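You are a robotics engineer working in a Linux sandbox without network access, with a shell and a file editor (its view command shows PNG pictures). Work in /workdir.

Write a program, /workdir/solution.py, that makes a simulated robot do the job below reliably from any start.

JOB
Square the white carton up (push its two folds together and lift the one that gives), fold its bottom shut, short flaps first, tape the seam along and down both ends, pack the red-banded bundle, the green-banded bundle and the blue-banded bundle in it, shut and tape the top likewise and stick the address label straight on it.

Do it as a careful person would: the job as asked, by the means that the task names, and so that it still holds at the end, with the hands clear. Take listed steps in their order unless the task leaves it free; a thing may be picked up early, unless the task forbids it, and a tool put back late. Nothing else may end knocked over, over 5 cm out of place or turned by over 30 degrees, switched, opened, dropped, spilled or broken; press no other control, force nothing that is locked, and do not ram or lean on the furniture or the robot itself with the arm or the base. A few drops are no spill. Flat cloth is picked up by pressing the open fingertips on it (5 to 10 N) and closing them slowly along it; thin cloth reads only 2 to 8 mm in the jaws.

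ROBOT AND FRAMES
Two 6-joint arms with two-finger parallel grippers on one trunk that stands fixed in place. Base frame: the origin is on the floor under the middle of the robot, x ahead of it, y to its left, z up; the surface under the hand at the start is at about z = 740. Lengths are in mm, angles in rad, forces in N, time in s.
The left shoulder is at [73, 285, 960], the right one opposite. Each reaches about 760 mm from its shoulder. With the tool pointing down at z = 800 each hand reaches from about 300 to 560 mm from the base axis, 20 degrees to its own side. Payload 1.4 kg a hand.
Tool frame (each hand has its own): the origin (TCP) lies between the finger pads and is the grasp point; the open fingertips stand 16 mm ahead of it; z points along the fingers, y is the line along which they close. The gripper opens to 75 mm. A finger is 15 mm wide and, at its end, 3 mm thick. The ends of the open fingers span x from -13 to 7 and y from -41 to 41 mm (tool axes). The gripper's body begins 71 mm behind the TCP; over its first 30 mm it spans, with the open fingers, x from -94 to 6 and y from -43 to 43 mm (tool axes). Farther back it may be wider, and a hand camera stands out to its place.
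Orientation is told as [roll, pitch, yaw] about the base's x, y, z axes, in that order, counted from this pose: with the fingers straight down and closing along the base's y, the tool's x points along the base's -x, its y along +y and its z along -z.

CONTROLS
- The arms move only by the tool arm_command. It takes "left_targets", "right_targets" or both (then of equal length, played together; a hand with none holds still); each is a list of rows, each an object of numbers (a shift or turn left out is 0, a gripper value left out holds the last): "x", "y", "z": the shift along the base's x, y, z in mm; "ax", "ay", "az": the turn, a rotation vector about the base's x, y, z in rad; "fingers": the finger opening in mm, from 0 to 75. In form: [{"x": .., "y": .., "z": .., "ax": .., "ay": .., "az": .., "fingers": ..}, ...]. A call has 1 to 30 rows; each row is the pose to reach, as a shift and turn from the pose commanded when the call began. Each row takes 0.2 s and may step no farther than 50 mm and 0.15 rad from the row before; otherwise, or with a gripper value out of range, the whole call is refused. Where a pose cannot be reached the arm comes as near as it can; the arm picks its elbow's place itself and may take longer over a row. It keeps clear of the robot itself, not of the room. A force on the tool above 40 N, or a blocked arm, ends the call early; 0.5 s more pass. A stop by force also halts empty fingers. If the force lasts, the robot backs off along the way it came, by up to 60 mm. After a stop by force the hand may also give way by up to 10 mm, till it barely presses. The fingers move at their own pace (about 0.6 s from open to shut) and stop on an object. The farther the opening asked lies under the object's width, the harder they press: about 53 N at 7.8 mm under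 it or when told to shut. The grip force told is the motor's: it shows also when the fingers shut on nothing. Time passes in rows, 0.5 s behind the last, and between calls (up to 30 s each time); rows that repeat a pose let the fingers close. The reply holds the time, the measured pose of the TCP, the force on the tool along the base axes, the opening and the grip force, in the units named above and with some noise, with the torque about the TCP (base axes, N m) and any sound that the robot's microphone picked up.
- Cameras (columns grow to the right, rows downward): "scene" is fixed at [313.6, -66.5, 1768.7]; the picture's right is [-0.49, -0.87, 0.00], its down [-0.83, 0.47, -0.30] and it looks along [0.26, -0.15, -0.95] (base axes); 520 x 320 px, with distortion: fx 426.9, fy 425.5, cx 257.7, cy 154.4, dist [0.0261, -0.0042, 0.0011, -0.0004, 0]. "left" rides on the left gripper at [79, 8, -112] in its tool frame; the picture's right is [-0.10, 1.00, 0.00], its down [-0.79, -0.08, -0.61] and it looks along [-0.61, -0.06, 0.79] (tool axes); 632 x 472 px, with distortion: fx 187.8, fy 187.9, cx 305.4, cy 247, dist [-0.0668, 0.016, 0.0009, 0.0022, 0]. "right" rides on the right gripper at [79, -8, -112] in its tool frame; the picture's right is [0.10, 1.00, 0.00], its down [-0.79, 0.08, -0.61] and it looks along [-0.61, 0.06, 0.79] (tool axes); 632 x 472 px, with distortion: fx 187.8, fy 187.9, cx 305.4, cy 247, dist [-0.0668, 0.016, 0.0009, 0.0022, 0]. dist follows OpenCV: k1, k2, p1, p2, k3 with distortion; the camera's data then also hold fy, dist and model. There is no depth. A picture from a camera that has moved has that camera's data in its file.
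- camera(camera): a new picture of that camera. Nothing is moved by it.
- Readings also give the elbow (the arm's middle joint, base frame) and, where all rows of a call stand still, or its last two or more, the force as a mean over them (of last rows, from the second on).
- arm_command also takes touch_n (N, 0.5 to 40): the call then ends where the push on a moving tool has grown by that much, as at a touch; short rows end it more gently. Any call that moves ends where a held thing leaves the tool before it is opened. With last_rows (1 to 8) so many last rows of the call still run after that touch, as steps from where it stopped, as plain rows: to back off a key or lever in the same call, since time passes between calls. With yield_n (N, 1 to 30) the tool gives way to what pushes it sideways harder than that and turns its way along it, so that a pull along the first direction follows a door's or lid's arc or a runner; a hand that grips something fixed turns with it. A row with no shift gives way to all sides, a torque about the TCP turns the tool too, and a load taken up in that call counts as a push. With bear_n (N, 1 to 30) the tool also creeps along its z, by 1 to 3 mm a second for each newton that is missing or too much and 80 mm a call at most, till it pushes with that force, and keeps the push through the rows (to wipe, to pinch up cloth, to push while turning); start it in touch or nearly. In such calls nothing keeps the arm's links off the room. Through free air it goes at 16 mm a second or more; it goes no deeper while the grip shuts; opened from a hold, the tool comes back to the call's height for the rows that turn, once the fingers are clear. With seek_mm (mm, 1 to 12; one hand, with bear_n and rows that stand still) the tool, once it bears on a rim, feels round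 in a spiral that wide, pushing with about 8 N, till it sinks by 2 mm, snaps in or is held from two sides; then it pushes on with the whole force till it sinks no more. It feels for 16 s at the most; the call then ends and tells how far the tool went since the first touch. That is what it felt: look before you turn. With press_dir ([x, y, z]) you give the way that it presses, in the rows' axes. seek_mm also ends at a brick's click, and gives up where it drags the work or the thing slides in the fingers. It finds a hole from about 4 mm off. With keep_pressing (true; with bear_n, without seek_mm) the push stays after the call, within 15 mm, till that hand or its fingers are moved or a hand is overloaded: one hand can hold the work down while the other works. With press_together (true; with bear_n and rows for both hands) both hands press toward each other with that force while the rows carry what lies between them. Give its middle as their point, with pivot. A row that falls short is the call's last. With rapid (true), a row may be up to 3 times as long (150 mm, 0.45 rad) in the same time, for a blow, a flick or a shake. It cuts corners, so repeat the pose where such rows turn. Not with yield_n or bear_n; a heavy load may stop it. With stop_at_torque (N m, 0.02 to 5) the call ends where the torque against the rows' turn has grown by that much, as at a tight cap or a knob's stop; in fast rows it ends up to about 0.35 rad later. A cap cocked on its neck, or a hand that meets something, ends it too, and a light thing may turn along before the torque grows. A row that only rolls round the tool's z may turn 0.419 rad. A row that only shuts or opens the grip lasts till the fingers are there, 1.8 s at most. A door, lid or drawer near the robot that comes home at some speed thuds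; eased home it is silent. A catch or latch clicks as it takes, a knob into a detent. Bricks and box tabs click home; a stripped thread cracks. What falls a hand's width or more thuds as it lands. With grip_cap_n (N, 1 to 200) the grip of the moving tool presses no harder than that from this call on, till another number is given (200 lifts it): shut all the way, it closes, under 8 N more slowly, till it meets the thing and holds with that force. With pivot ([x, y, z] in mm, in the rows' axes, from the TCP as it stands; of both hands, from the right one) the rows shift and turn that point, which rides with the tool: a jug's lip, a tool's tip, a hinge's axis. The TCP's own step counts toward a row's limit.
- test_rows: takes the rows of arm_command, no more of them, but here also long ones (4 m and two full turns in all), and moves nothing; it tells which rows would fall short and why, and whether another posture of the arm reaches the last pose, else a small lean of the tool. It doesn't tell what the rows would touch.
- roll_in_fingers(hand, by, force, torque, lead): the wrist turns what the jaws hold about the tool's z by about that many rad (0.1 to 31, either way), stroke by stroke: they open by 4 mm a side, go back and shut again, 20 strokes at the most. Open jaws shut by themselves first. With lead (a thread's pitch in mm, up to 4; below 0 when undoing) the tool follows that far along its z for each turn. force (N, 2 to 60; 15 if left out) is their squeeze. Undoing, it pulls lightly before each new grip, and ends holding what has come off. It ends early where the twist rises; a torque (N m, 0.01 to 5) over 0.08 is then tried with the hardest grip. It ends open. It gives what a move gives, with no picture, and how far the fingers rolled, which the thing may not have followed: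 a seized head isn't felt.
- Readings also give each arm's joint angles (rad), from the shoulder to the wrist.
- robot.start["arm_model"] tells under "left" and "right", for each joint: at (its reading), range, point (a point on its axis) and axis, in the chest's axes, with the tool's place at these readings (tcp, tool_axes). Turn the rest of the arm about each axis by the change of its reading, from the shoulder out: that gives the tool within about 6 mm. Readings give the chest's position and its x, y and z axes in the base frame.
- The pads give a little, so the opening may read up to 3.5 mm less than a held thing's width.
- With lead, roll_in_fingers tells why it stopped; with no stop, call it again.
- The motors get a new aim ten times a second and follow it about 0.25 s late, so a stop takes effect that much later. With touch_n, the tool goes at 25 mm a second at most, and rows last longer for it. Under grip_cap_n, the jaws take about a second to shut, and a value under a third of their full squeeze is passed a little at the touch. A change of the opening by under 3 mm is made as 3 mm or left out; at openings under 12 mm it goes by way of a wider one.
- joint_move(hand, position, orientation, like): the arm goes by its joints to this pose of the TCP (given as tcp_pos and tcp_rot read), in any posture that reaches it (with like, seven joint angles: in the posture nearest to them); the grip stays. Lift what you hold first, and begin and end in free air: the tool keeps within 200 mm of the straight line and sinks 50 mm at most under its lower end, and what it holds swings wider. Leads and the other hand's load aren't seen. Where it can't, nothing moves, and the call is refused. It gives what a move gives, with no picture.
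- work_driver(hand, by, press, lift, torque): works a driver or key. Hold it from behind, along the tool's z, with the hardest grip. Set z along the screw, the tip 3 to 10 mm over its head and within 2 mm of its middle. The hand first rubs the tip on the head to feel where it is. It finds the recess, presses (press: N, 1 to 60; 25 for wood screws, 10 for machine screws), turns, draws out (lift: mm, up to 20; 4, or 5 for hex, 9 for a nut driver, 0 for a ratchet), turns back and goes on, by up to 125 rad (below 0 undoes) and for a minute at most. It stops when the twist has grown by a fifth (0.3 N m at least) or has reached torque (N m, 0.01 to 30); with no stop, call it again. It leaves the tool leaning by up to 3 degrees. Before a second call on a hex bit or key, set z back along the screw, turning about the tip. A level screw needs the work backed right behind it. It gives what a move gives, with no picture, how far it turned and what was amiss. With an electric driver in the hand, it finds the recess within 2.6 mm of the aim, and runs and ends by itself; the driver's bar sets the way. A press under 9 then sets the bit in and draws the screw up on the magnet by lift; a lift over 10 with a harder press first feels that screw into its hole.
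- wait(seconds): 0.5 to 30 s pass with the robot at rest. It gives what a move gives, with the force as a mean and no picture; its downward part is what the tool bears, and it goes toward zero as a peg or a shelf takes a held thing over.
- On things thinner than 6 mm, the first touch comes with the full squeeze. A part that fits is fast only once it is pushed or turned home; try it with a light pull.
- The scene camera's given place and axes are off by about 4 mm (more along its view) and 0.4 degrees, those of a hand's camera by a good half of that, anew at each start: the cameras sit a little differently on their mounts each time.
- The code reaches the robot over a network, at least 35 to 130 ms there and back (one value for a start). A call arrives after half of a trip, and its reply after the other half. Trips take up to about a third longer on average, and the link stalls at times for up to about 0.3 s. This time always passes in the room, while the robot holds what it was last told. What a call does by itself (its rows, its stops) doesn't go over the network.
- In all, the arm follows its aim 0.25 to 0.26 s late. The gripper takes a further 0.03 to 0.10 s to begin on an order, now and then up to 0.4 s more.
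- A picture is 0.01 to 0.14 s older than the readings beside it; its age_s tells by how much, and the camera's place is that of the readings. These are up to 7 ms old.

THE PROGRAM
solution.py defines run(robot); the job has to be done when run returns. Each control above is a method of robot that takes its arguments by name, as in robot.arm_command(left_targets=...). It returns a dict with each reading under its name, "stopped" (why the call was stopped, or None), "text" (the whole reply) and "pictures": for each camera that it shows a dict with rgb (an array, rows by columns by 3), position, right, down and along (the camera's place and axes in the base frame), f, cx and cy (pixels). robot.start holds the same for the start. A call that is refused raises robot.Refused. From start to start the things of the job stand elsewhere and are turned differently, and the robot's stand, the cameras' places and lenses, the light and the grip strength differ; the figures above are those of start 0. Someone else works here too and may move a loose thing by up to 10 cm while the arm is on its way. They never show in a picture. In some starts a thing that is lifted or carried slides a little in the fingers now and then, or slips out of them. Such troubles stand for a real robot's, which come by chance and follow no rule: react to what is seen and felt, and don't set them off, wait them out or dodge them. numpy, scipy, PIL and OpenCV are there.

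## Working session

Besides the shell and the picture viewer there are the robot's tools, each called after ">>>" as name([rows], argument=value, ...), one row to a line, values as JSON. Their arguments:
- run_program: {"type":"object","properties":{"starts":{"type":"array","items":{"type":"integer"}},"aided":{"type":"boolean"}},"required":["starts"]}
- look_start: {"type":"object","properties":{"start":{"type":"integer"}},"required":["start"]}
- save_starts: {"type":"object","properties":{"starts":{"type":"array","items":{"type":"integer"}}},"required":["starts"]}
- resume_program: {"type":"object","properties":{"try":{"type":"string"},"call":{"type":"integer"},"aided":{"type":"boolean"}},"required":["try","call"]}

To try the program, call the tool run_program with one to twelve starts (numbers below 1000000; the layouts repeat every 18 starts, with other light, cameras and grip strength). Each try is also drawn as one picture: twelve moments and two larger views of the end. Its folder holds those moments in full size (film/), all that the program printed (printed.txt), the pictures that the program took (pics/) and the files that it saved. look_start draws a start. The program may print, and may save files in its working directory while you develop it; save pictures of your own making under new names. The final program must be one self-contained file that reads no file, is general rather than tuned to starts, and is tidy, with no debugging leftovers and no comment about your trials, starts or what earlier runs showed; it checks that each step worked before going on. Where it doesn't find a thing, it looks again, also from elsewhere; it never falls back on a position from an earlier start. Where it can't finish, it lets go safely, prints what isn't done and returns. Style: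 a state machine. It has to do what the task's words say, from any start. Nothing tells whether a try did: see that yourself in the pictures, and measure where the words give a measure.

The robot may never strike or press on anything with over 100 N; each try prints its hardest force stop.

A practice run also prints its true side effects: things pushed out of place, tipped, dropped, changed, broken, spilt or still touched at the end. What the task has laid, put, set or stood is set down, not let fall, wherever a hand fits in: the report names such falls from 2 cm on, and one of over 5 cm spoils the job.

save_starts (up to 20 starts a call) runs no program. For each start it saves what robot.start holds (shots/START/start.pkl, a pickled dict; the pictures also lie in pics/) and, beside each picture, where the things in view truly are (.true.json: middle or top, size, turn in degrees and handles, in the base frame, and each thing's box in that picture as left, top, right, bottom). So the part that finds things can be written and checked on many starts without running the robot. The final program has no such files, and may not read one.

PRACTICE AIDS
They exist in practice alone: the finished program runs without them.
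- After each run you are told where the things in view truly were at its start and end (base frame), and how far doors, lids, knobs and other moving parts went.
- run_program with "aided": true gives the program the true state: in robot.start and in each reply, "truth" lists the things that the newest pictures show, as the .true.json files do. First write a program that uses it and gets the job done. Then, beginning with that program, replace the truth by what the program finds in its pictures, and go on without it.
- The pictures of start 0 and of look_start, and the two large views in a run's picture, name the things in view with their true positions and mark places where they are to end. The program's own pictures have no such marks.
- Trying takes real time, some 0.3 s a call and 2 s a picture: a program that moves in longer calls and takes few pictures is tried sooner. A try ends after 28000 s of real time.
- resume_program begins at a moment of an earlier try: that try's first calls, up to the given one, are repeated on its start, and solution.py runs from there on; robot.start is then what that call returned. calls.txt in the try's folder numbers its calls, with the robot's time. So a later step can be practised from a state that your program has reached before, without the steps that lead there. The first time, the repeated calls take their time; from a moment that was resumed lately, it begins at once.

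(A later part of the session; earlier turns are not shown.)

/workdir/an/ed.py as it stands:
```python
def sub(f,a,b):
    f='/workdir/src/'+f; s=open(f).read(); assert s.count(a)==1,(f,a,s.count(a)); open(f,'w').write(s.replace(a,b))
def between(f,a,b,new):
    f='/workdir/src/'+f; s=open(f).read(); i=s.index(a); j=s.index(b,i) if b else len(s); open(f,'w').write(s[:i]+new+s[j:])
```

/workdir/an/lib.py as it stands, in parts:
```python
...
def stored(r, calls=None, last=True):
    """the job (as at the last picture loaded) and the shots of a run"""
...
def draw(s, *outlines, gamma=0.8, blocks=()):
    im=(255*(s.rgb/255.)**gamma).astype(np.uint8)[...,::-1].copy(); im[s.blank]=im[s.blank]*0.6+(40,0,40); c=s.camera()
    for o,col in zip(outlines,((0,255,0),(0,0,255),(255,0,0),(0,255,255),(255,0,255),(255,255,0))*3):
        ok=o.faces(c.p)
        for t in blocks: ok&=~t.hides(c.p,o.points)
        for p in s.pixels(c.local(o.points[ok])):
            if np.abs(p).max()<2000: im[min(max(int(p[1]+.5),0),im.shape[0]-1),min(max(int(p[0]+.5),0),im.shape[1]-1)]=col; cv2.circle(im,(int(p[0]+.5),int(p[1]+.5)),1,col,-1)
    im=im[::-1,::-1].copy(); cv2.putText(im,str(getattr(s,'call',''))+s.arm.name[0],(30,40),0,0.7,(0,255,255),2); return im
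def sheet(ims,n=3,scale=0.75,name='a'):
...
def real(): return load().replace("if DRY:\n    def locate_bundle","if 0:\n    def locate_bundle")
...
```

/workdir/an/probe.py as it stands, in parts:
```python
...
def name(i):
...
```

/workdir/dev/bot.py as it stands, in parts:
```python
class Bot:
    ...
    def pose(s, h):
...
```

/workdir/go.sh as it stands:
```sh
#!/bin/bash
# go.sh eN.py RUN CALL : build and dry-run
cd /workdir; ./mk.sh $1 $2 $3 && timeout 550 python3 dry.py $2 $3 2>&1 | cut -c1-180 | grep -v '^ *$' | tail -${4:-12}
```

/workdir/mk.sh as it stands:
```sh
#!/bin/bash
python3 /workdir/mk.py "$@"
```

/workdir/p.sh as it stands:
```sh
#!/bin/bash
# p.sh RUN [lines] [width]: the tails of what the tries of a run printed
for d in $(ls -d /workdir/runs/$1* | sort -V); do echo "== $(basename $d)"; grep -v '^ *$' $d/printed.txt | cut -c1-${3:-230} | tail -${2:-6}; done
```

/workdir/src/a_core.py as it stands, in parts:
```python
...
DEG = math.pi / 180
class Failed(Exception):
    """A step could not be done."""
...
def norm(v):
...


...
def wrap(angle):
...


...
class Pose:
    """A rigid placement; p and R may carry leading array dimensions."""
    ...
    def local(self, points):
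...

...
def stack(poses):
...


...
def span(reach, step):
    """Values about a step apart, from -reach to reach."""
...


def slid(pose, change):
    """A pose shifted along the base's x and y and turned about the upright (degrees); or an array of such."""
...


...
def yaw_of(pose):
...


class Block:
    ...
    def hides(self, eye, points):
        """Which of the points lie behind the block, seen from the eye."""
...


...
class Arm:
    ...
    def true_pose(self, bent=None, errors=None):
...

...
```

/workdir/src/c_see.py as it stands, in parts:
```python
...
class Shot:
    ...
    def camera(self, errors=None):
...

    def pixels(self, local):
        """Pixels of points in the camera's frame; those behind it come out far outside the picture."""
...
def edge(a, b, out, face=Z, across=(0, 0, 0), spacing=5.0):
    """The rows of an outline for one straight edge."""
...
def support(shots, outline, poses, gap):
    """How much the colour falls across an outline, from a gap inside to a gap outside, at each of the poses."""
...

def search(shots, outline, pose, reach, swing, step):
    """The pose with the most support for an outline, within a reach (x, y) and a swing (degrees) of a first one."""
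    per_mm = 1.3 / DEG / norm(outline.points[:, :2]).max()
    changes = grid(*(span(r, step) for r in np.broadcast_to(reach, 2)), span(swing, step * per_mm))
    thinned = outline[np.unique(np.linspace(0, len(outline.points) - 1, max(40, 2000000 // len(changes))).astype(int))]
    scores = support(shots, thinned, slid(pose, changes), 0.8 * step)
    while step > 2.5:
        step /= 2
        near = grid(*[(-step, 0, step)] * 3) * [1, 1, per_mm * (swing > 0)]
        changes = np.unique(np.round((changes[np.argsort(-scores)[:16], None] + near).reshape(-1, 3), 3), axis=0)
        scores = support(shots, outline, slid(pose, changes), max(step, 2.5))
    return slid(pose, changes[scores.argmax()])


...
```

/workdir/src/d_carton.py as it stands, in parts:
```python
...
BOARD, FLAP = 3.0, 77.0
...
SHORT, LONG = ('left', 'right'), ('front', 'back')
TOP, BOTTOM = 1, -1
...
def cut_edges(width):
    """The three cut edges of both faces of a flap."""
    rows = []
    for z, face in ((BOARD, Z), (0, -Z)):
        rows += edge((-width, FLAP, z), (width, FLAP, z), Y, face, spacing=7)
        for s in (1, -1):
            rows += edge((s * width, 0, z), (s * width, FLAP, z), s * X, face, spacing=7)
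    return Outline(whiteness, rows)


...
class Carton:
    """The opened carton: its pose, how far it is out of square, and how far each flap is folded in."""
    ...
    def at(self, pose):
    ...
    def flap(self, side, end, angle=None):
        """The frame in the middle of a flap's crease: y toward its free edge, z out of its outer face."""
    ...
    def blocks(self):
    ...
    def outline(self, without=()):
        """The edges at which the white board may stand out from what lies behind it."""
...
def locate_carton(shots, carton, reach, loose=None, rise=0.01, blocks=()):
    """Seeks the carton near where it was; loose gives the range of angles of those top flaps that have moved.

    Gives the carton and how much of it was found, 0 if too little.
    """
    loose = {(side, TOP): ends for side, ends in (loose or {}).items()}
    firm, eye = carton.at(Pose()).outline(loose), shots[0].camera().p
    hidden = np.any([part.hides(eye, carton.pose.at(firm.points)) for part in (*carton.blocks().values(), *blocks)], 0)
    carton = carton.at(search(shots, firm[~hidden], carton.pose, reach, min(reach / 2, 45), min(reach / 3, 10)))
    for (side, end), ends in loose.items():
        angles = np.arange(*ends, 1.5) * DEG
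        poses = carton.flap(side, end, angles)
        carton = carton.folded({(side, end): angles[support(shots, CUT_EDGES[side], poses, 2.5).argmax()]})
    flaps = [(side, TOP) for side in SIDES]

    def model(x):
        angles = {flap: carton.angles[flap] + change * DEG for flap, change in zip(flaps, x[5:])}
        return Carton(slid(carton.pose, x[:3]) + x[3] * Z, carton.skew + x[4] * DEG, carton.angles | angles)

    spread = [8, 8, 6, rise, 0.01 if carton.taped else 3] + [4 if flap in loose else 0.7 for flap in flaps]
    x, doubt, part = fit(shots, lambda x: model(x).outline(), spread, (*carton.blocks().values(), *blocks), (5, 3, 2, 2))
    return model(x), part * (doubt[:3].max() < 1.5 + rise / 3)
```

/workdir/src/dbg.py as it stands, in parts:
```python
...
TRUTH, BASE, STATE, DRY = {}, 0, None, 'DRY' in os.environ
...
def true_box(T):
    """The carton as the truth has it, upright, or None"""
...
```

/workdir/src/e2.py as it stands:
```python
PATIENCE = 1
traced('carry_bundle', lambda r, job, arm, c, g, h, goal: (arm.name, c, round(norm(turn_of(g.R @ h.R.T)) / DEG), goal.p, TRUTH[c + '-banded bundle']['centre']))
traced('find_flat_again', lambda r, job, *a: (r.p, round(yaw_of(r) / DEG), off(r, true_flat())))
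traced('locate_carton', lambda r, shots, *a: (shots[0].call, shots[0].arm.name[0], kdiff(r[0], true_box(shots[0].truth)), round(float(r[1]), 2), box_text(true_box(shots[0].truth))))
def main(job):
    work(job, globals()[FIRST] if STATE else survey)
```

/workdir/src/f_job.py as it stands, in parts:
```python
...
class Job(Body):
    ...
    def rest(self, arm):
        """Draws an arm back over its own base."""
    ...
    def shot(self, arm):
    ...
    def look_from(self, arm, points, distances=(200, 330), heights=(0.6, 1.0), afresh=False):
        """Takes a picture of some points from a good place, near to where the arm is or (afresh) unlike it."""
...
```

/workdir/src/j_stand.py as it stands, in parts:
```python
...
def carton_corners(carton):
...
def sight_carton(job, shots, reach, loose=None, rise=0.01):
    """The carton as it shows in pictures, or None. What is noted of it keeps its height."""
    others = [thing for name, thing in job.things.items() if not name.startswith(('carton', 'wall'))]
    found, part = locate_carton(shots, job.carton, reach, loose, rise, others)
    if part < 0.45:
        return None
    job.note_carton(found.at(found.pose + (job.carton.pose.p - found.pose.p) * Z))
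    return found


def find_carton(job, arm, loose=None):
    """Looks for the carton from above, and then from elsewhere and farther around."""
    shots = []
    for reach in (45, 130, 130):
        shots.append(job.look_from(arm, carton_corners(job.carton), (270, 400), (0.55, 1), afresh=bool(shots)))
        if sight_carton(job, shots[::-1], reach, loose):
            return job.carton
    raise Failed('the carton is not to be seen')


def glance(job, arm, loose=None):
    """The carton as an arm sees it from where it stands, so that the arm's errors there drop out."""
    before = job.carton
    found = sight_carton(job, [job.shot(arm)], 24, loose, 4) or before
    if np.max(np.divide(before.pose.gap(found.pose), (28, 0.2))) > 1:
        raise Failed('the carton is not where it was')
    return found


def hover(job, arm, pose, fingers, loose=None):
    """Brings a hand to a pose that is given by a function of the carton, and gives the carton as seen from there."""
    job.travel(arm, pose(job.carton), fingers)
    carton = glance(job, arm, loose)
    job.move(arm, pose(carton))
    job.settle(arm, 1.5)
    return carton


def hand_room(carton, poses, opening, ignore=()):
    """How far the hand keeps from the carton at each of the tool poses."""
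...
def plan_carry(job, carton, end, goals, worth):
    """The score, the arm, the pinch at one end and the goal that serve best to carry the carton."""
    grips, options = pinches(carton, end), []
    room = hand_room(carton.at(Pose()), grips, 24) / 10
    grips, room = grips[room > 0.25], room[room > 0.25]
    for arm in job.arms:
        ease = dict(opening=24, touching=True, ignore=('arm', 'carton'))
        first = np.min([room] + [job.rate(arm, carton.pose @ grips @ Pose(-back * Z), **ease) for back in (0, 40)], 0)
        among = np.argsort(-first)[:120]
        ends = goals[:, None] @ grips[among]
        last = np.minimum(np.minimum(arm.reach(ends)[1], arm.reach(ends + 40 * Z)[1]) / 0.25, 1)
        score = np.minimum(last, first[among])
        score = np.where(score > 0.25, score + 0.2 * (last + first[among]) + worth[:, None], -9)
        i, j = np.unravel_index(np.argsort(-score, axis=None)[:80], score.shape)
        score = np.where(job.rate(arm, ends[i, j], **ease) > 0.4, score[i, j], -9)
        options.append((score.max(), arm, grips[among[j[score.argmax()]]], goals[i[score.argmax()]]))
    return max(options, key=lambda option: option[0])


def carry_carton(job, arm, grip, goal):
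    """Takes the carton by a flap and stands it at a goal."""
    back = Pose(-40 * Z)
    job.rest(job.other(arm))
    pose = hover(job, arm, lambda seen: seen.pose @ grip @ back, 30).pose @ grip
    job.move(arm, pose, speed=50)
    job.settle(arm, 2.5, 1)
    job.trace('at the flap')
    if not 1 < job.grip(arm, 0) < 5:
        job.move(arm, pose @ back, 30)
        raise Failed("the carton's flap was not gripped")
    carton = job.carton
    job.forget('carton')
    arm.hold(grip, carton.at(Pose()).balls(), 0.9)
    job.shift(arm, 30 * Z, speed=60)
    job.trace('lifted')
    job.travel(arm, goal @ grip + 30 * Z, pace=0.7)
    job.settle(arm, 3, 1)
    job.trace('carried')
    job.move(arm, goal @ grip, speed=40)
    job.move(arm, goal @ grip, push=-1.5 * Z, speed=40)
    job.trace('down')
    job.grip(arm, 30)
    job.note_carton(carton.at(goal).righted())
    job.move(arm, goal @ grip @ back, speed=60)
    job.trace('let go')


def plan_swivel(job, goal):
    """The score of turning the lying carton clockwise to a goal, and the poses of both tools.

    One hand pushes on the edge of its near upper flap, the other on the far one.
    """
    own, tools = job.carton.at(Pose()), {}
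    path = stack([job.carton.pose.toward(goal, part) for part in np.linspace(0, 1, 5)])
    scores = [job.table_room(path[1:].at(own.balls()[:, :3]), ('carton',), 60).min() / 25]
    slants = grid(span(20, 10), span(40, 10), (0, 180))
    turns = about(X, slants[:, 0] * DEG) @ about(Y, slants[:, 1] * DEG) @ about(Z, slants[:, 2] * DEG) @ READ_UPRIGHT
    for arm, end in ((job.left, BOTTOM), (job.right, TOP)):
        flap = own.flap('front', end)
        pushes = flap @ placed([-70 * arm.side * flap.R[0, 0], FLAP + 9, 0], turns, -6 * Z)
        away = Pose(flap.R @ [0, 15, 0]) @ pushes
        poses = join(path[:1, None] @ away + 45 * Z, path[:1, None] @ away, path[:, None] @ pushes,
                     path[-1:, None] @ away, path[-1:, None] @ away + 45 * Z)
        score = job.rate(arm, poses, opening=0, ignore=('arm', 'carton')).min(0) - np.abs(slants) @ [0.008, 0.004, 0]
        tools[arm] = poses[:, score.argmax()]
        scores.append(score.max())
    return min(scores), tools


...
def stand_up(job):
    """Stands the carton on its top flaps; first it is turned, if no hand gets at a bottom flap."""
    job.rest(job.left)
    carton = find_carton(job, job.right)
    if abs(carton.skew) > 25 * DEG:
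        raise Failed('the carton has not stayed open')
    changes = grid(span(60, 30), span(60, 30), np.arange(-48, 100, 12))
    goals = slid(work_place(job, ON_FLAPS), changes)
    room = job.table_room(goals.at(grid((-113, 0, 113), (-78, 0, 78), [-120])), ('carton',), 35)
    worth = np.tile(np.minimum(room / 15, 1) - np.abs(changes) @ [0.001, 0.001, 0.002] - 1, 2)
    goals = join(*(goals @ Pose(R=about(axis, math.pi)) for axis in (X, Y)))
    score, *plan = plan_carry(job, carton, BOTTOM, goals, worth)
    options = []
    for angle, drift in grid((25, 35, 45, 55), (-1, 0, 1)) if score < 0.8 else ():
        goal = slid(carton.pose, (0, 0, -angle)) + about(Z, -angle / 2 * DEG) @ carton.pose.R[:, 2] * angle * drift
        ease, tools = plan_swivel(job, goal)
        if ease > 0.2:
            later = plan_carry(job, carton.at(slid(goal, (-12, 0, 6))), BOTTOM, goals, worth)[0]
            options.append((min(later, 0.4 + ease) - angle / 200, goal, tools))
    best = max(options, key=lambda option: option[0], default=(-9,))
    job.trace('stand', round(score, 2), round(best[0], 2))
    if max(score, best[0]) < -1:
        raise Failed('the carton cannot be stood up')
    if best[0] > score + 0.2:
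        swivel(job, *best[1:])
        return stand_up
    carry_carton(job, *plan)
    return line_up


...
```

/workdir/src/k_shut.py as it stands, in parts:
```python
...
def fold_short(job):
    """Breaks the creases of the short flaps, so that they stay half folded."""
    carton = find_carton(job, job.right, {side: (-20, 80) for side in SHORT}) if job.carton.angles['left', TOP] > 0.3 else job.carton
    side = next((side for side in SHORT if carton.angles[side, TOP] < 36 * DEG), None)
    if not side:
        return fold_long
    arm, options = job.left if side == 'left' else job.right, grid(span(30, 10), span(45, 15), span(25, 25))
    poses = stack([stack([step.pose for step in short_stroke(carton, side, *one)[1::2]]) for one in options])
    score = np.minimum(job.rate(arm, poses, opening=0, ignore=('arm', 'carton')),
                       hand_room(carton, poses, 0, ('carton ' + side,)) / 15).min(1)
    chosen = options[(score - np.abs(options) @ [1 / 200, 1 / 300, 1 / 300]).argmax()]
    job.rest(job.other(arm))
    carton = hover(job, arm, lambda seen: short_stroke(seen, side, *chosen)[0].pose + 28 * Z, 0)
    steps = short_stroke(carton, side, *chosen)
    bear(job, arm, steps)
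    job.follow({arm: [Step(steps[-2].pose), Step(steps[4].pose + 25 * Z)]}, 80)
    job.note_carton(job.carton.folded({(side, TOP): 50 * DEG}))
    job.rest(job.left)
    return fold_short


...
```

View /workdir/v/a.png

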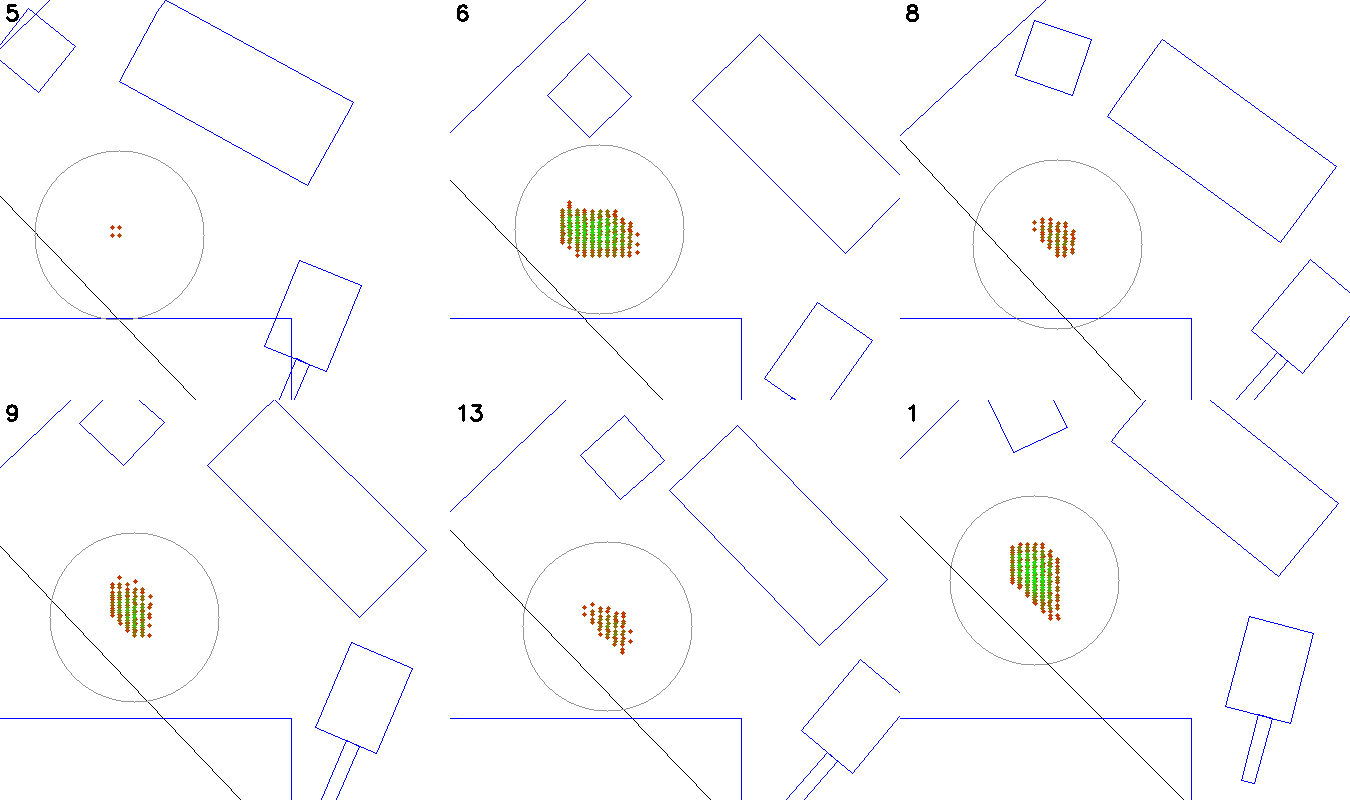

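```bash
cd /workdir; sed -i "s/path\[1:\].at(own.balls()\[:, :3\]), ('carton',), 60)/path[1:].at(own.balls()[:, :3]), ('carton',), 140)/" src/j_stand.py; (python3 an/d3.py 5 6 8 > /tmp/o1 & python3 an/d3.py 9 13 14 1 > /tmp/o2; wait); cat /tmp/o1 /tmp/o2
```

```text
5 (329 -89 -85) -9.0 1.13 swivel (372 -103 -130) 1.4 -9 carry r [-111.   -5. -113.] (422 -155 -92) 8
6 (341 -149 -95) -9.0 0.69 swivel (341 -149 -130) 1.4 -9 carry r [-114.   31. -113.] (408 -215 -92) 7
8 (311 -164 -95) -9.0 0.61 swivel (343 -178 -130) 1.4 -9 carry r [-113.   13. -113.] (394 -215 -92) 7
9 (365 -119 -90) -9.0 1.14 swivel (365 -119 -125) 1.4 -9 carry r [-111.   -5. -113.] (450 -140 -88) 9
13 (346 -165 -100) -9.0 1.27 swivel (370 -175 -125) 1.4 -9 carry r [-109.  -23. -114.] (408 -185 -92) 8
14 (341 -149 -95) -9.0 0.69 swivel (341 -149 -130) 1.4 -9 carry r [-109.  -23. -114.] (408 -185 -92) 7
1 (440 -119 -90) -9.0 1.12 swivel (416 -114 -115) 1.4 -9 carry r [-108.  -41. -115.] (478 -125 -84) 9
```

```bash
cd /workdir; ./go.sh e2.py 083_start6 153 400 | grep -- '->\|:' | cut -c1-150 | tail -12
```

```text
[153] -> stand_up t=272 real=0
[159] -> stand_up t=272 real=3
[174] -> line_up t=272 real=6
[176] -> fold_short t=272 real=7
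[191] -> fold_short t=272 real=8
[207] -> fold_short t=272 real=8
[209] -> fold_long t=272 real=8
[249] -> take_gun t=272 real=9
```

>>> resume_program(try="083_start6", call=153, aided=true)

```text
start 6: the program ran to its end; ended at 388 s after 59 calls; force stops 0; side effects: bundle red is still touched; bundle green is still touched; bundle blue is still touched; picture: runs/086_start6/film.png
truly, at the start (base frame, mm): red-banded bundle middle [506.0, -210.0, 757.0], turned -76.0 degrees; white carton inside top [280.0, -216.0, 818.0], turned -135.0 degrees; green-banded bundle middle [407.0, -18.0, 757.0], turned 102.0 degrees; blue-banded bundle middle [508.0, 81.0, 757.0], turned -119.0 degrees; address label middle [590.0, -110.0, 815.0], turned -135.0 degrees; white carton front top flap middle [374.0, -310.0, 742.0], turned to 0.0 degrees (shut 90.0, open 0.0); white carton back top flap middle [268.0, -416.0, 751.0], turned to 0.0 degrees (shut 90.0, open 0.0); white carton left top flap middle [396.0, -283.0, 748.0], turned to 0.0 degrees (shut 90.0, open 0.0); white carton back wall middle [205.0, -354.0, 751.0], turned to 178.0 degrees (shut 90.0, open 0.0); white carton left wall middle [336.0, -223.0, 748.0], turned to 2.0 degrees (shut 90.0, open 0.0); carton leaflet middle [505.0, -547.0, 873.0], turned -135.0 degrees; white carton left bottom flap middle [276.0, -163.0, 748.0], turned to 0.0 degrees (shut 90.0, open 0.0); white carton front bottom flap middle [248.0, -185.0, 742.0], turned to 0.0 degrees (shut 90.0, open 0.0); white carton back bottom flap middle [142.0, -291.0, 751.0], turned to 0.0 degrees (shut 90.0, open 0.0); red tape gun middle [30.0, -548.0, 769.0], turned -35.0 degrees; label feeder middle [609.0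, -128.0, 777.0], turned -135.0 degrees
truly, at the end (base frame, mm): white carton middle [483.0, -232.0, 866.0], turned 89.0 degrees; red-banded bundle middle [78.0, -105.0, 873.0], turned -15.0 degrees; white carton inside top [406.0, -230.0, 911.0], turned 89.0 degrees; green-banded bundle middle [77.0, -10.0, 873.0], turned 165.0 degrees; blue-banded bundle middle [80.0, 84.0, 873.0], turned -15.0 degrees; address label middle [590.0, -110.0, 815.0], turned -135.0 degrees; white carton right bottom flap middle [410.0, -103.0, 951.0], turned to -0.6 degrees (shut 90.0, open 0.0); white carton left bottom flap middle [405.0, -327.0, 951.0], turned to -0.5 degrees (shut 90.0, open 0.0); white carton back bottom flap middle [333.0, -198.0, 955.0], turned to 0.8 degrees (shut 90.0, open 0.0); white carton front bottom flap middle [482.0, -232.0, 955.0], turned to 0.4 degrees (shut 90.0, open 0.0); white carton right wall middle [410.0, -103.0, 866.0], turned to 78.0 degrees (shut 90.0, open 0.0); white carton left wall middle [405.0, -327.0, 866.0], turned to 78.0 degrees (shut 90.0, open 0.0); white carton back wall middle [333.0, -198.0, 866.0], turned to 102.0 degrees (shut 90.0, open 0.0); white carton right top flap middle [410.0, -103.0, 782.0], turned to 0.0 degrees (shut 90.0, open 0.0); white carton back top flap middle [333.0, -198.0, 778.0], turned to 0.2 degrees (shut 90.0, open 0.0); white carton left top flap middle [405.0, -327.0, 782.0], turned to 0.0 degrees (shut 90.0, open 0.0)
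truly, parts that move: white carton front top flap turns from 90 (shut) to 0 (open) degrees: 0 at the start, 0 to 0.4 on the way, 0.4 at the end; white carton back top flap turns from 90 (shut) to 0 (open) degrees: 0 at the start, 0 to 0.5 on the way, 0.2 at the end; white carton left top flap turns from 90 (shut) to 0 (open) degrees: 0 at the start, 0 to 0 on the way, 0 at the end; white carton back wall turns from 90 (shut) to 0 (open) degrees: 178 at the start, 95.4 to 178 on the way, 102 at the end; white carton left wall turns from 90 (shut) to 0 (open) degrees: 2 at the start, 2 to 84.6 on the way, 78 at the end; white carton left bottom flap turns from 90 (shut) to 0 (open) degrees: 0 at the start, -5.6 to 0.8 on the way, -0.5 at the end; white carton front bottom flap turns from 90 (shut) to 0 (open) degrees: 0 at the start, 0 to 0.4 on the way, 0.4 at the end; white carton back bottom flap turns from 90 (shut) to 0 (open) degrees: 0 at the start, 0 to 0.9 on the way, 0.8 at the end
```

```bash
cd /workdir; ./p.sh 086 100 150
```

```text
== 086_start6
[153] -> stand_up t=272 real=3
   locate_carton (156, 'r', '(3 2 -0 y0.1 s1 0 1 1 -0)', 0.73, '[ 321. -165.  817.] yaw -95 [ 0. -1. -0.] th 80 L0 R-0 F0 B0')
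   [156] stand -9.0 0.73 | [ 321. -165.  817.] yaw -95 [ 0. -1. -0.] th 80 L0 R-0 F0 B0 | l1,1,1 r-1,1,1
   [159] swivelled | [ 363. -177.  816.] yaw -135 [ 0. -1. -0.] th 74 L0 R-0 F0 B0 | l-1,3,-2 r1,2,-2
[159] -> stand_up t=295 real=27
   locate_carton (162, 'r', '(-0 0 1 y0.0 s-1 0 -1 1 0)', 0.7, '[ 363. -177.  816.] yaw -135 [ 0. -1. -0.] th 74 L0 R-0 F0 B0')
   [162] stand 1.4 -9 | [ 363. -177.  816.] yaw -135 [ 0. -1. -0.] th 74 L0 R-0 F0 B0 | l1,-0,1 r0,3,2
   locate_carton (164, 'r', '(-0 1 3 y0.2 s-0 0 -1 1 0)', 0.97, '[ 363. -177.  816.] yaw -135 [ 0. -1. -0.] th 74 L0 R-0 F0 B0')
   [166] at the flap | [ 363. -177.  816.] yaw -135 [ 0. -1.  0.] th 74 L0 R-0 F0 B0 | l1,-0,1 r-1,-2,-1
   [168] lifted | [ 362. -179.  830.] yaw -135 [-0.13 -0.99  0.01] th 82 L0 R-0 F0 B0 | l1,-0,1 r3,3,0
   [171] carried | [ 425. -222.  885.] yaw -101 [0.1  0.01 1.  ] th 96 L-0 R-6 F1 B0 | l1,0,0 r-0,-1,-0
   [173] down | [ 429. -217.  868.] yaw -100  th 97 L-0 R-0 F1 B0 | l1,0,0 r0,2,2
   [175] let go | [ 436. -218.  866.] yaw -100  th 97 L-0 R-0 F1 B0 | l1,0,0 r2,0,-4
[175] -> line_up t=328 real=67
   locate_carton (177, 'r', '(-6 -9 1 y-2.3 s-7 0 2 -0 -0)', 0.56, '[ 436. -218.  866.] yaw -100  th 97 L-0 R-0 F1 B0')
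   locate_carton (180, 'l', '(6 5 4 y7.1 s-7 0 2 -0 -0)', 0.22, '[ 436. -218.  866.] yaw -100  th 97 L-0 R-0 F1 B0')
   [185] at the flap | [ 443. -204.  866.] yaw -97  th 97 L-2 R-0 F1 B0 | l0,-2,-8 r-1,1,-1
line_up: the carton's flap was not gripped
[187] -> line_up t=346 real=85
   locate_carton (189, 'r', '(-2 -5 1 y0.5 s-4 1 2 0 2)', 0.62, '[ 443. -196.  866.] yaw -97  th 98 L-2 R-0 F1 B0')
   locate_carton (192, 'l', '(-34 -12 5 y-9.5 s-6 3 2 0 2)', 0.0, '[ 443. -196.  866.] yaw -97  th 98 L-2 R-0 F1 B0')
   [196] at the flap | [ 443. -196.  866.] yaw -97  th 98 L-2 R-0 F1 B0 | l0,1,1 r-2,2,1
   [198] lifted | [ 439. -196.  882.] yaw -98 [-0.1   0.01  1.  ] th 101 L-5 R-0 F1 B0 | l0,1,-2 r-2,2,1
   [200] carried | [ 408. -209.  883.] yaw -92 [-0.1   0.01  1.  ] th 101 L-5 R-0 F1 B0 | l-0,-0,-0 r-2,2,1
   [202] down | [ 408. -215.  867.] yaw -91  th 102 L-1 R-0 F1 B0 | l0,-1,3 r-1,2,1
   [204] let go | [ 408. -215.  866.] yaw -91  th 102 L-1 R-0 F1 B0 | l1,-0,4 r-1,2,1
[204] -> line_up t=368 real=111
   locate_carton (206, 'r', '(1 -1 1 y0.2 s-1 -0 2 1 0)', 0.43, '[ 407. -215.  866.] yaw -91  th 102 L-1 R-0 F1 B0')
   locate_carton (209, 'r', '(-0 -1 1 y0.2 s-0 1 -0 2 1)', 0.37, '[ 407. -215.  866.] yaw -91  th 102 L-1 R-0 F1 B0')
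   locate_carton (212, 'r', '(1 -3 1 y0.1 s-0 1 1 2 0)', 0.4, '[ 407. -215.  866.] yaw -91  th 102 L-1 R-0 F1 B0')
line_up: the carton is not to be seen
end 212
```

```bash
cd /workdir; cat > an/d4.py <<'EOF'
exec(open('/workdir/an/lib.py').read()); exec(real())
job,S=stored(sys.argv[1],[int(a) for a in sys.argv[2:]])
ims=[]
for s in S:
    K=true_box(s.truth); im=draw(s,K.outline()[::3],blocks=K.blocks().values()); 
    c=s.camera(); p=s.pixels(c.local(K.pose.p+30*Z)); u,v=s.size[0]-p[0],s.size[1]-p[1]; u=int(np.clip(u-170,0,s.size[0]-340)); v=int(np.clip(v-150,0,s.size[1]-300))
    ims.append(im[v:v+300,u:u+340])
sheet(ims,3,1.4)
EOF
python3 an/d4.py 086_start6 177 180 189 192 206 209
```

```text
(no output)
```

View /workdir/v/a.png

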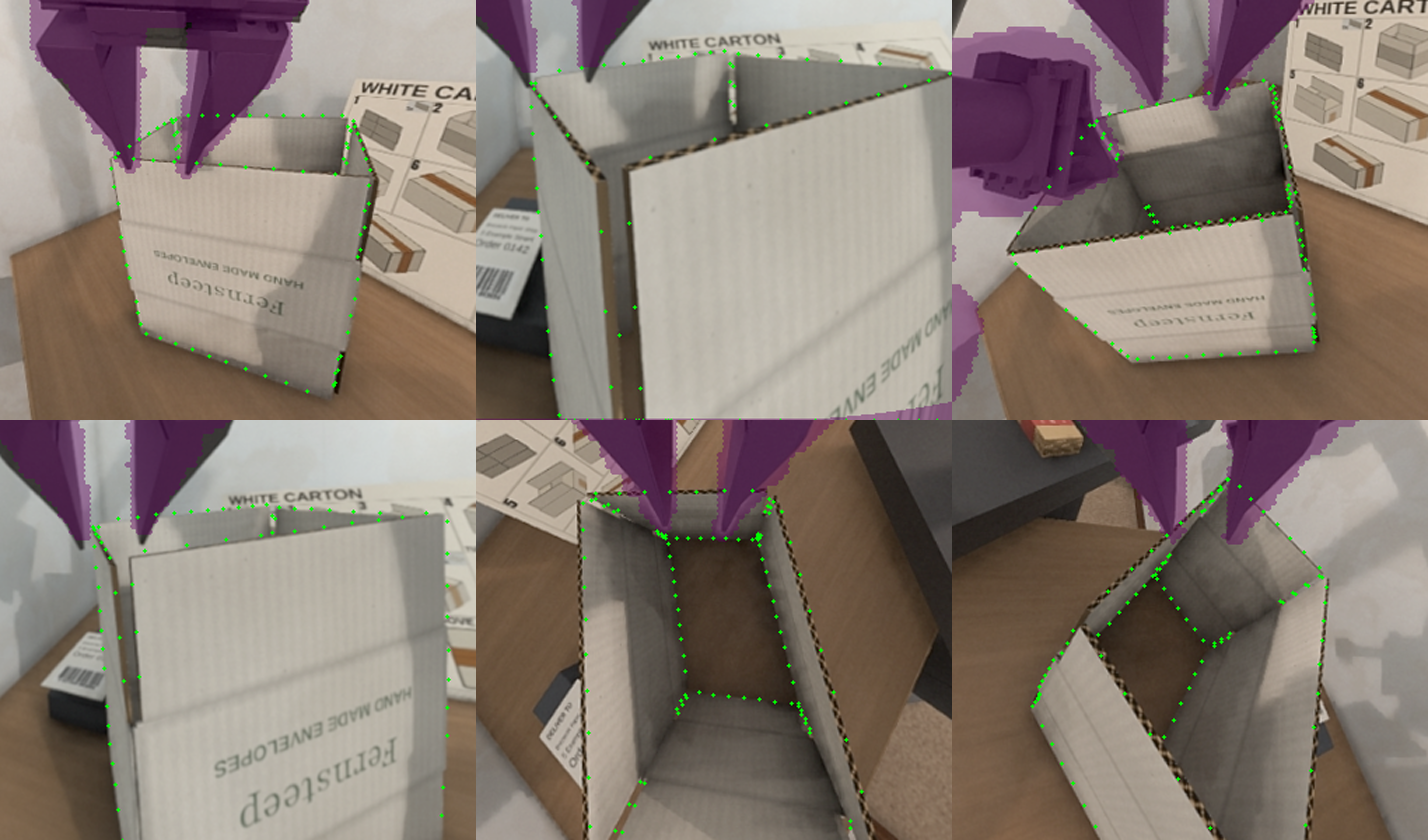

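```bash
cd /workdir; cat > /tmp/ed1.py <<'EOF'
exec(open('/workdir/an/ed.py').read())
between('d_carton.py','''    firm, eye = carton.at(Pose()).outline(loose)''','''    for (side, end), ends in loose.items():''','''    eye, guesses = shots[0].camera().p, []
    slack = 0 if carton.taped else reach / 4
    for skew in carton.skew + span(min(slack, 12), 4) * DEG:
        firm = Carton(Pose(), skew, carton.angles).outline(loose)
        points = carton.pose.at(firm.points)
        firm = firm[~np.any([part.hides(eye, points) for part in (*carton.blocks().values(), *blocks)], 0)]
        pose = search(shots, firm, carton.pose, reach, min(reach / 4, 45), min(reach / 3, 10))
        guesses.append((support(shots, firm, stack([pose]), 2.5)[0], Carton(pose, skew, carton.angles)))
    carton = max(guesses, key=lambda guess: guess[0])[1]
''')
sub('d_carton.py',"spread = [8, 8, 6, rise, 0.01 if carton.taped else 3]","spread = [8, 8, 3, rise, min(0.01 + slack, 2)]")
EOF
python3 /tmp/ed1.py; cat > an/d6.py <<'EOF'
exec(open('/workdir/an/lib.py').read()); exec(real())
import time
rng=np.random.default_rng(0)
for r in sys.argv[1:]:
  job,S=stored(r)
  for s in S:
    TRUTH.clear(); K=true_box(s.truth)
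    if K is None or not 50<90-K.skew/DEG<130 or K.n<6: continue
    near=norm(s.arm.true_pose(s.bent).p-K.pose.p)<200; out=''; t=time.time()
    for k in range(3):
        e=rng.uniform(-1,1,5)*((10,10,2,5,2) if near else (30,30,10,0,9))
        G=Carton(slid(K.pose,e[:3])+e[3]*Z,K.skew+e[4]*DEG,K.angles)
        F,p=locate_carton([s],G,18 if near else 45,None,4 if near else 0.01); d=F.pose.p-K.pose.p
        out+=f' | {d[0]:3.0f}{d[1]:4.0f}{d[2]:3.0f} y{wrap(yaw_of(F.pose)-yaw_of(K.pose))/DEG:4.1f} s{(F.skew-K.skew)/DEG:4.1f} {p:.2f}'
    print(s.call,s.arm.name[0],'n' if near else 'f',out,f'{(time.time()-t)/3:.1f}s')
EOF
python3 an/d6.py 086_start6 085_start6
```

```text
156 r f  |   3   3 -0 y 0.2 s 2.2 0.74 |   3   2 -0 y 0.2 s 1.4 0.74 |   3   2 -0 y 0.2 s 1.5 0.74 0.5s
162 r f  |  -1   0 -0 y 0.0 s-0.5 0.79 |  -0   0 -0 y 0.0 s-0.5 0.78 |  -1   0 -0 y 0.0 s-0.5 0.79 0.5s
164 r n  |  -0   0  3 y 0.0 s-0.3 0.92 |  -0   0  3 y 0.1 s-0.2 0.90 |   2   5  6 y 0.4 s-2.0 0.77 0.3s
177 r f  |   0   6 -0 y-0.2 s 4.5 0.62 |  -6 -12 -0 y-0.2 s-10.0 0.55 |  -7 -13 -0 y-0.2 s-10.4 0.54 0.6s
180 l n  |  -4   4  2 y 0.0 s 0.3 0.38 |  -7   5  3 y-0.0 s-0.2 0.47 | -11  11  7 y 0.0 s 1.0 0.42 0.3s
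189 r f  |  -3  -4 -0 y 0.1 s-3.6 0.68 |  -1   1 -0 y 0.1 s 0.7 0.74 |  -3  -5 -0 y 0.2 s-3.7 0.73 0.6s
192 l n  |  21  -8  4 y-5.2 s-3.4 0.28 | -19   7  2 y-3.1 s 3.0 0.29 | -29  14  6 y-0.1 s 0.3 0.37 0.3s
206 r n  |   2   1 -3 y 0.2 s 0.0 0.46 |   4   2 -6 y 0.2 s 1.1 0.40 |   1   1  1 y 0.2 s-2.8 0.51 0.3s
209 r f  |   0  -1 -0 y 0.3 s-0.0 0.60 |   0  -1 -0 y 0.3 s 0.0 0.58 |   0  -1 -0 y 0.3 s-0.0 0.60 0.6s
212 r n  |   1   2  2 y-0.1 s-4.8 0.39 |   1  -3 -4 y-0.1 s 2.0 0.39 |   1   2  2 y-0.1 s-4.7 0.34 0.3s
156 r f  |   4  10 -0 y 0.2 s 6.9 0.64 |   3   2 -0 y 0.3 s 1.6 0.71 |   3  -1 -0 y 0.2 s-0.4 0.77 0.5s
161 l n  |  -8   9  5 y 1.5 s 0.2 0.41 |  -5 -21 -7 y 1.5 s 0.1 0.00 | -11   7  4 y 1.5 s 0.6 0.44 0.3s
163 r n  |   1   4  0 y-0.2 s-3.9 0.59 |   1   4  0 y-0.2 s-4.1 0.62 | -27   6 -3 y-0.4 s-1.6 0.00 0.3s
```

```bash
cd /workdir; cat > /tmp/ed1.py <<'EOF'
exec(open('/workdir/an/ed.py').read())
sub('d_carton.py','''    """The three cut edges of both faces of a flap."""''','''    """The three cut edges of both faces of a flap, and the far side of the brown strip on its free edge."""''')
sub('d_carton.py','''        rows += edge((-width, FLAP, z), (width, FLAP, z), Y, face, spacing=7)
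''','''        rows += edge((-width, FLAP, z), (width, FLAP, z), Y, face, spacing=7)
        rows += edge((-width, FLAP, z), (width, FLAP, z), -face, Y, face, spacing=10)
''')
sub('c_see.py','''def search(shots, outline, pose, reach, swing, step):
    """The pose with the most support for an outline, within a reach (x, y) and a swing (degrees) of a first one."""''','''def search(shots, outline, pose, reach, swing, step, pull=0.0):
    """The pose with the most support for an outline, within a reach (x, y) and a swing (degrees) of a first one.

    Pull is the support that the square of the distance from the first one costs.
    """''')
sub('c_see.py',"slid(pose, changes), 0.8 * step)\n","slid(pose, changes), 0.8 * step) - pull * norm(changes[:, :2]) ** 2\n")
sub('c_see.py',"slid(pose, changes), max(step, 2.5))\n","slid(pose, changes), max(step, 2.5)) - pull * norm(changes[:, :2]) ** 2\n")
sub('d_carton.py',"min(reach / 4, 45), min(reach / 3, 10))","min(reach / 4, 45), min(reach / 3, 10), 12 / reach ** 2)")
sub('d_carton.py',"slack = 0 if carton.taped else reach / 4","slack = 0 if carton.taped or reach < 25 else reach / 4")
sub('d_carton.py',"min(0.01 + slack, 2)]","0.01 if carton.taped else 0.5 + slack / 8]")
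EOF
python3 /tmp/ed1.py; python3 an/d6.py 086_start6
```

```text
156 r f  |   3   5 -0 y 0.3 s 3.5 0.63 |   3   2 -0 y 0.3 s 1.5 0.64 |   3   3 -0 y 0.3 s 1.8 0.59 0.7s
162 r f  |  -1   0 -0 y 0.0 s-0.4 0.65 |  -0   0 -0 y 0.0 s-0.4 0.65 |  -1   0 -0 y 0.0 s-0.4 0.66 0.6s
164 r n  |  -0   0  3 y 0.1 s-0.3 0.80 |  -0   0  3 y 0.1 s-0.2 0.75 |  -0   0  3 y 0.1 s-0.3 0.82 0.3s
177 r f  |  -1   1 -0 y-0.3 s 0.9 0.68 |  -2  -4 -0 y-0.6 s-2.7 0.68 |  -1   1 -0 y-0.2 s 0.8 0.74 0.7s
180 l n  |   1   3  1 y 0.9 s-0.6 0.23 |   3  -2 -4 y 0.2 s-0.3 0.41 |  -6   5  3 y 0.1 s 0.2 0.32 0.3s
189 r f  |  -2  -1 -0 y 0.2 s-1.0 0.71 |  -2   0 -0 y 0.1 s 0.2 0.74 |  -2  -1 -0 y 0.2 s-1.0 0.65 0.7s
192 l n  |  11   6  3 y 4.2 s 1.5 0.23 |   7  -9  3 y-3.8 s 1.5 0.15 |   2  -5  5 y-1.4 s-1.0 0.13 0.3s
206 r n  |   1  -1 -1 y 0.1 s 0.0 0.53 |   2   0 -3 y 0.1 s 0.4 0.48 |   0  -1  0 y 0.2 s-1.0 0.53 0.3s
209 r f  |   0  -1 -0 y 0.2 s-0.1 0.66 |   0  -1 -0 y 0.2 s-0.0 0.63 |   0  -1 -0 y 0.2 s-0.1 0.63 0.8s
212 r n  |  -0  -2 -0 y-0.1 s-1.1 0.40 |  -0  -2 -0 y-0.1 s-1.0 0.53 |   1  -5  1 y-0.0 s 0.5 0.46 0.2s
```

```bash
cd /workdir; cat > /tmp/ed1.py <<'EOF'
exec(open('/workdir/an/ed.py').read())
sub('j_stand.py',"    if part < 0.45:\n","    if part < 0.38:\n")
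between('j_stand.py','def find_carton(','def glance','''def find_carton(job, arm, loose=None):
    """Looks for the carton from two places above it, and then from elsewhere and farther around."""
    corners, shots = carton_corners(job.carton), []
    corners = corners[corners[:, 2] > corners[:, 2].max() - 85]
    for reach in (0, 45, 130, 130):
        shots.append(job.look_from(arm, corners, (210, 340), (0.65, 1), afresh=bool(shots)))
        if reach and sight_carton(job, shots[::-1][:3], reach, loose):
            return job.carton
    raise Failed('the carton is not to be seen')


''')
between('j_stand.py','    before = job.carton\n    found','def hover','''    return sight_carton(job, [job.shot(arm)], 18, loose, 4) or job.carton


''')
sub('j_stand.py',"    room = hand_room(carton.at(Pose()), grips, 24) / 10\n","    room = np.minimum(hand_room(carton.at(Pose()), grips, 24) / 10, 1 - 0.2 * (np.abs(grips.p[:, 0]) > 95))\n")
sub('k_shut.py',"""    carton = find_carton(job, job.right, {side: (-20, 80) for side in SHORT}) if job.carton.angles['left', TOP] > 0.3 else job.carton
""","""    carton = job.carton
""")
sub('k_shut.py',"""    job.rest(job.left)
    return fold_short
""","""    job.rest(job.left)
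    find_carton(job, job.right, {side: (-20, 80)})
    return fold_short
""")
EOF
python3 /tmp/ed1.py; ./go.sh e2.py 086_start6 204 400 | grep -- '->\|:' | cut -c1-150 | tail -12
```

```text
[204] -> line_up t=368 real=0
[209] -> fold_short t=368 real=2
[228] -> fold_short t=368 real=3
[247] -> fold_short t=368 real=4
[247] -> fold_long t=368 real=4
[287] -> take_gun t=368 real=4
```

>>> resume_program(try="086_start6", call=204, aided=true)

```text
start 6: the program ran to its end; ended at 520 s after 84 calls; force stops 0; side effects: order carton right bottom is still touched; bundle red is still touched; bundle green is still touched; bundle blue is still touched; order carton left bottom is still touched; picture: runs/087_start6/film.png
truly, at the start (base frame, mm): red-banded bundle middle [506.0, -210.0, 757.0], turned -76.0 degrees; white carton inside top [280.0, -216.0, 818.0], turned -135.0 degrees; green-banded bundle middle [407.0, -18.0, 757.0], turned 102.0 degrees; blue-banded bundle middle [508.0, 81.0, 757.0], turned -119.0 degrees; address label middle [590.0, -110.0, 815.0], turned -135.0 degrees; white carton front top flap middle [374.0, -310.0, 742.0], turned to 0.0 degrees (shut 90.0, open 0.0); white carton back top flap middle [268.0, -416.0, 751.0], turned to 0.0 degrees (shut 90.0, open 0.0); white carton left top flap middle [396.0, -283.0, 748.0], turned to 0.0 degrees (shut 90.0, open 0.0); white carton back wall middle [205.0, -354.0, 751.0], turned to 178.0 degrees (shut 90.0, open 0.0); white carton left wall middle [336.0, -223.0, 748.0], turned to 2.0 degrees (shut 90.0, open 0.0); carton leaflet middle [505.0, -547.0, 873.0], turned -135.0 degrees; white carton left bottom flap middle [276.0, -163.0, 748.0], turned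 to 0.0 degrees (shut 90.0, open 0.0); white carton front bottom flap middle [248.0, -185.0, 742.0], turned to 0.0 degrees (shut 90.0, open 0.0); white carton back bottom flap middle [142.0, -291.0, 751.0], turned to 0.0 degrees (shut 90.0, open 0.0); red tape gun middle [30.0, -548.0, 769.0], turned -35.0 degrees; label feeder middle [609.0, -128.0, 777.0], turned -135.0 degrees
truly, at the end (base frame, mm): white carton middle [518.0, -187.0, 864.0], turned 87.0 degrees; red-banded bundle middle [77.0, -105.0, 873.0], turned -15.0 degrees; white carton inside top [442.0, -183.0, 910.0], turned 87.0 degrees; green-banded bundle middle [76.0, -10.0, 873.0], turned 165.0 degrees; blue-banded bundle middle [80.0, 84.0, 873.0], turned -15.0 degrees; white carton right bottom flap middle [446.0, -89.0, 944.0], turned to 32.5 degrees (shut 90.0, open 0.0); white carton front bottom flap middle [520.0, -187.0, 953.0], turned to -1.5 degrees (shut 90.0, open 0.0); white carton back bottom flap middle [365.0, -173.0, 955.0], turned to -1.4 degrees (shut 90.0, open 0.0); white carton right wall middle [447.0, -68.0, 865.0], turned to 87.3 degrees (shut 90.0, open 0.0); white carton left bottom flap middle [440.0, -259.0, 931.0], turned to 60.3 degrees (shut 90.0, open 0.0); white carton back wall middle [365.0, -173.0, 866.0], turned to 92.7 degrees (shut 90.0, open 0.0); white carton left wall middle [436.0, -292.0, 865.0], turned to 87.3 degrees (shut 90.0, open 0.0); white carton right top flap middle [446.0, -68.0, 780.0], turned to 0.0 degrees (shut 90.0, open 0.0); white carton front top flap middle [507.0, -187.0, 777.0], turned to 14.4 degrees (shut 90.0, open 0.0); white carton back top flap middle [362.0, -173.0, 778.0], turned to -2.7 degrees (shut 90.0, open 0.0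); white carton left top flap middle [435.0, -292.0, 780.0], turned to 0.0 degrees (shut 90.0, open 0.0)
truly, parts that move: white carton front top flap turns from 90 (shut) to 0 (open) degrees: 0 at the start, -0.1 to 14.8 on the way, 14.4 at the end; white carton back top flap turns from 90 (shut) to 0 (open) degrees: 0 at the start, -2.9 to 1.4 on the way, -2.7 at the end; white carton left top flap turns from 90 (shut) to 0 (open) degrees: 0 at the start, 0 to 0 on the way, 0 at the end; white carton back wall turns from 90 (shut) to 0 (open) degrees: 178 at the start, 92.6 to 178 on the way, 92.7 at the end; white carton left wall turns from 90 (shut) to 0 (open) degrees: 2 at the start, 2 to 87.4 on the way, 87.3 at the end; white carton left bottom flap turns from 90 (shut) to 0 (open) degrees: 0 at the start, -5.6 to 91.6 on the way, 60.3 at the end; white carton front bottom flap turns from 90 (shut) to 0 (open) degrees: 0 at the start, -2.4 to 0.4 on the way, -1.5 at the end; white carton back bottom flap turns from 90 (shut) to 0 (open) degrees: 0 at the start, -7.5 to 0.9 on the way, -1.4 at the end
```

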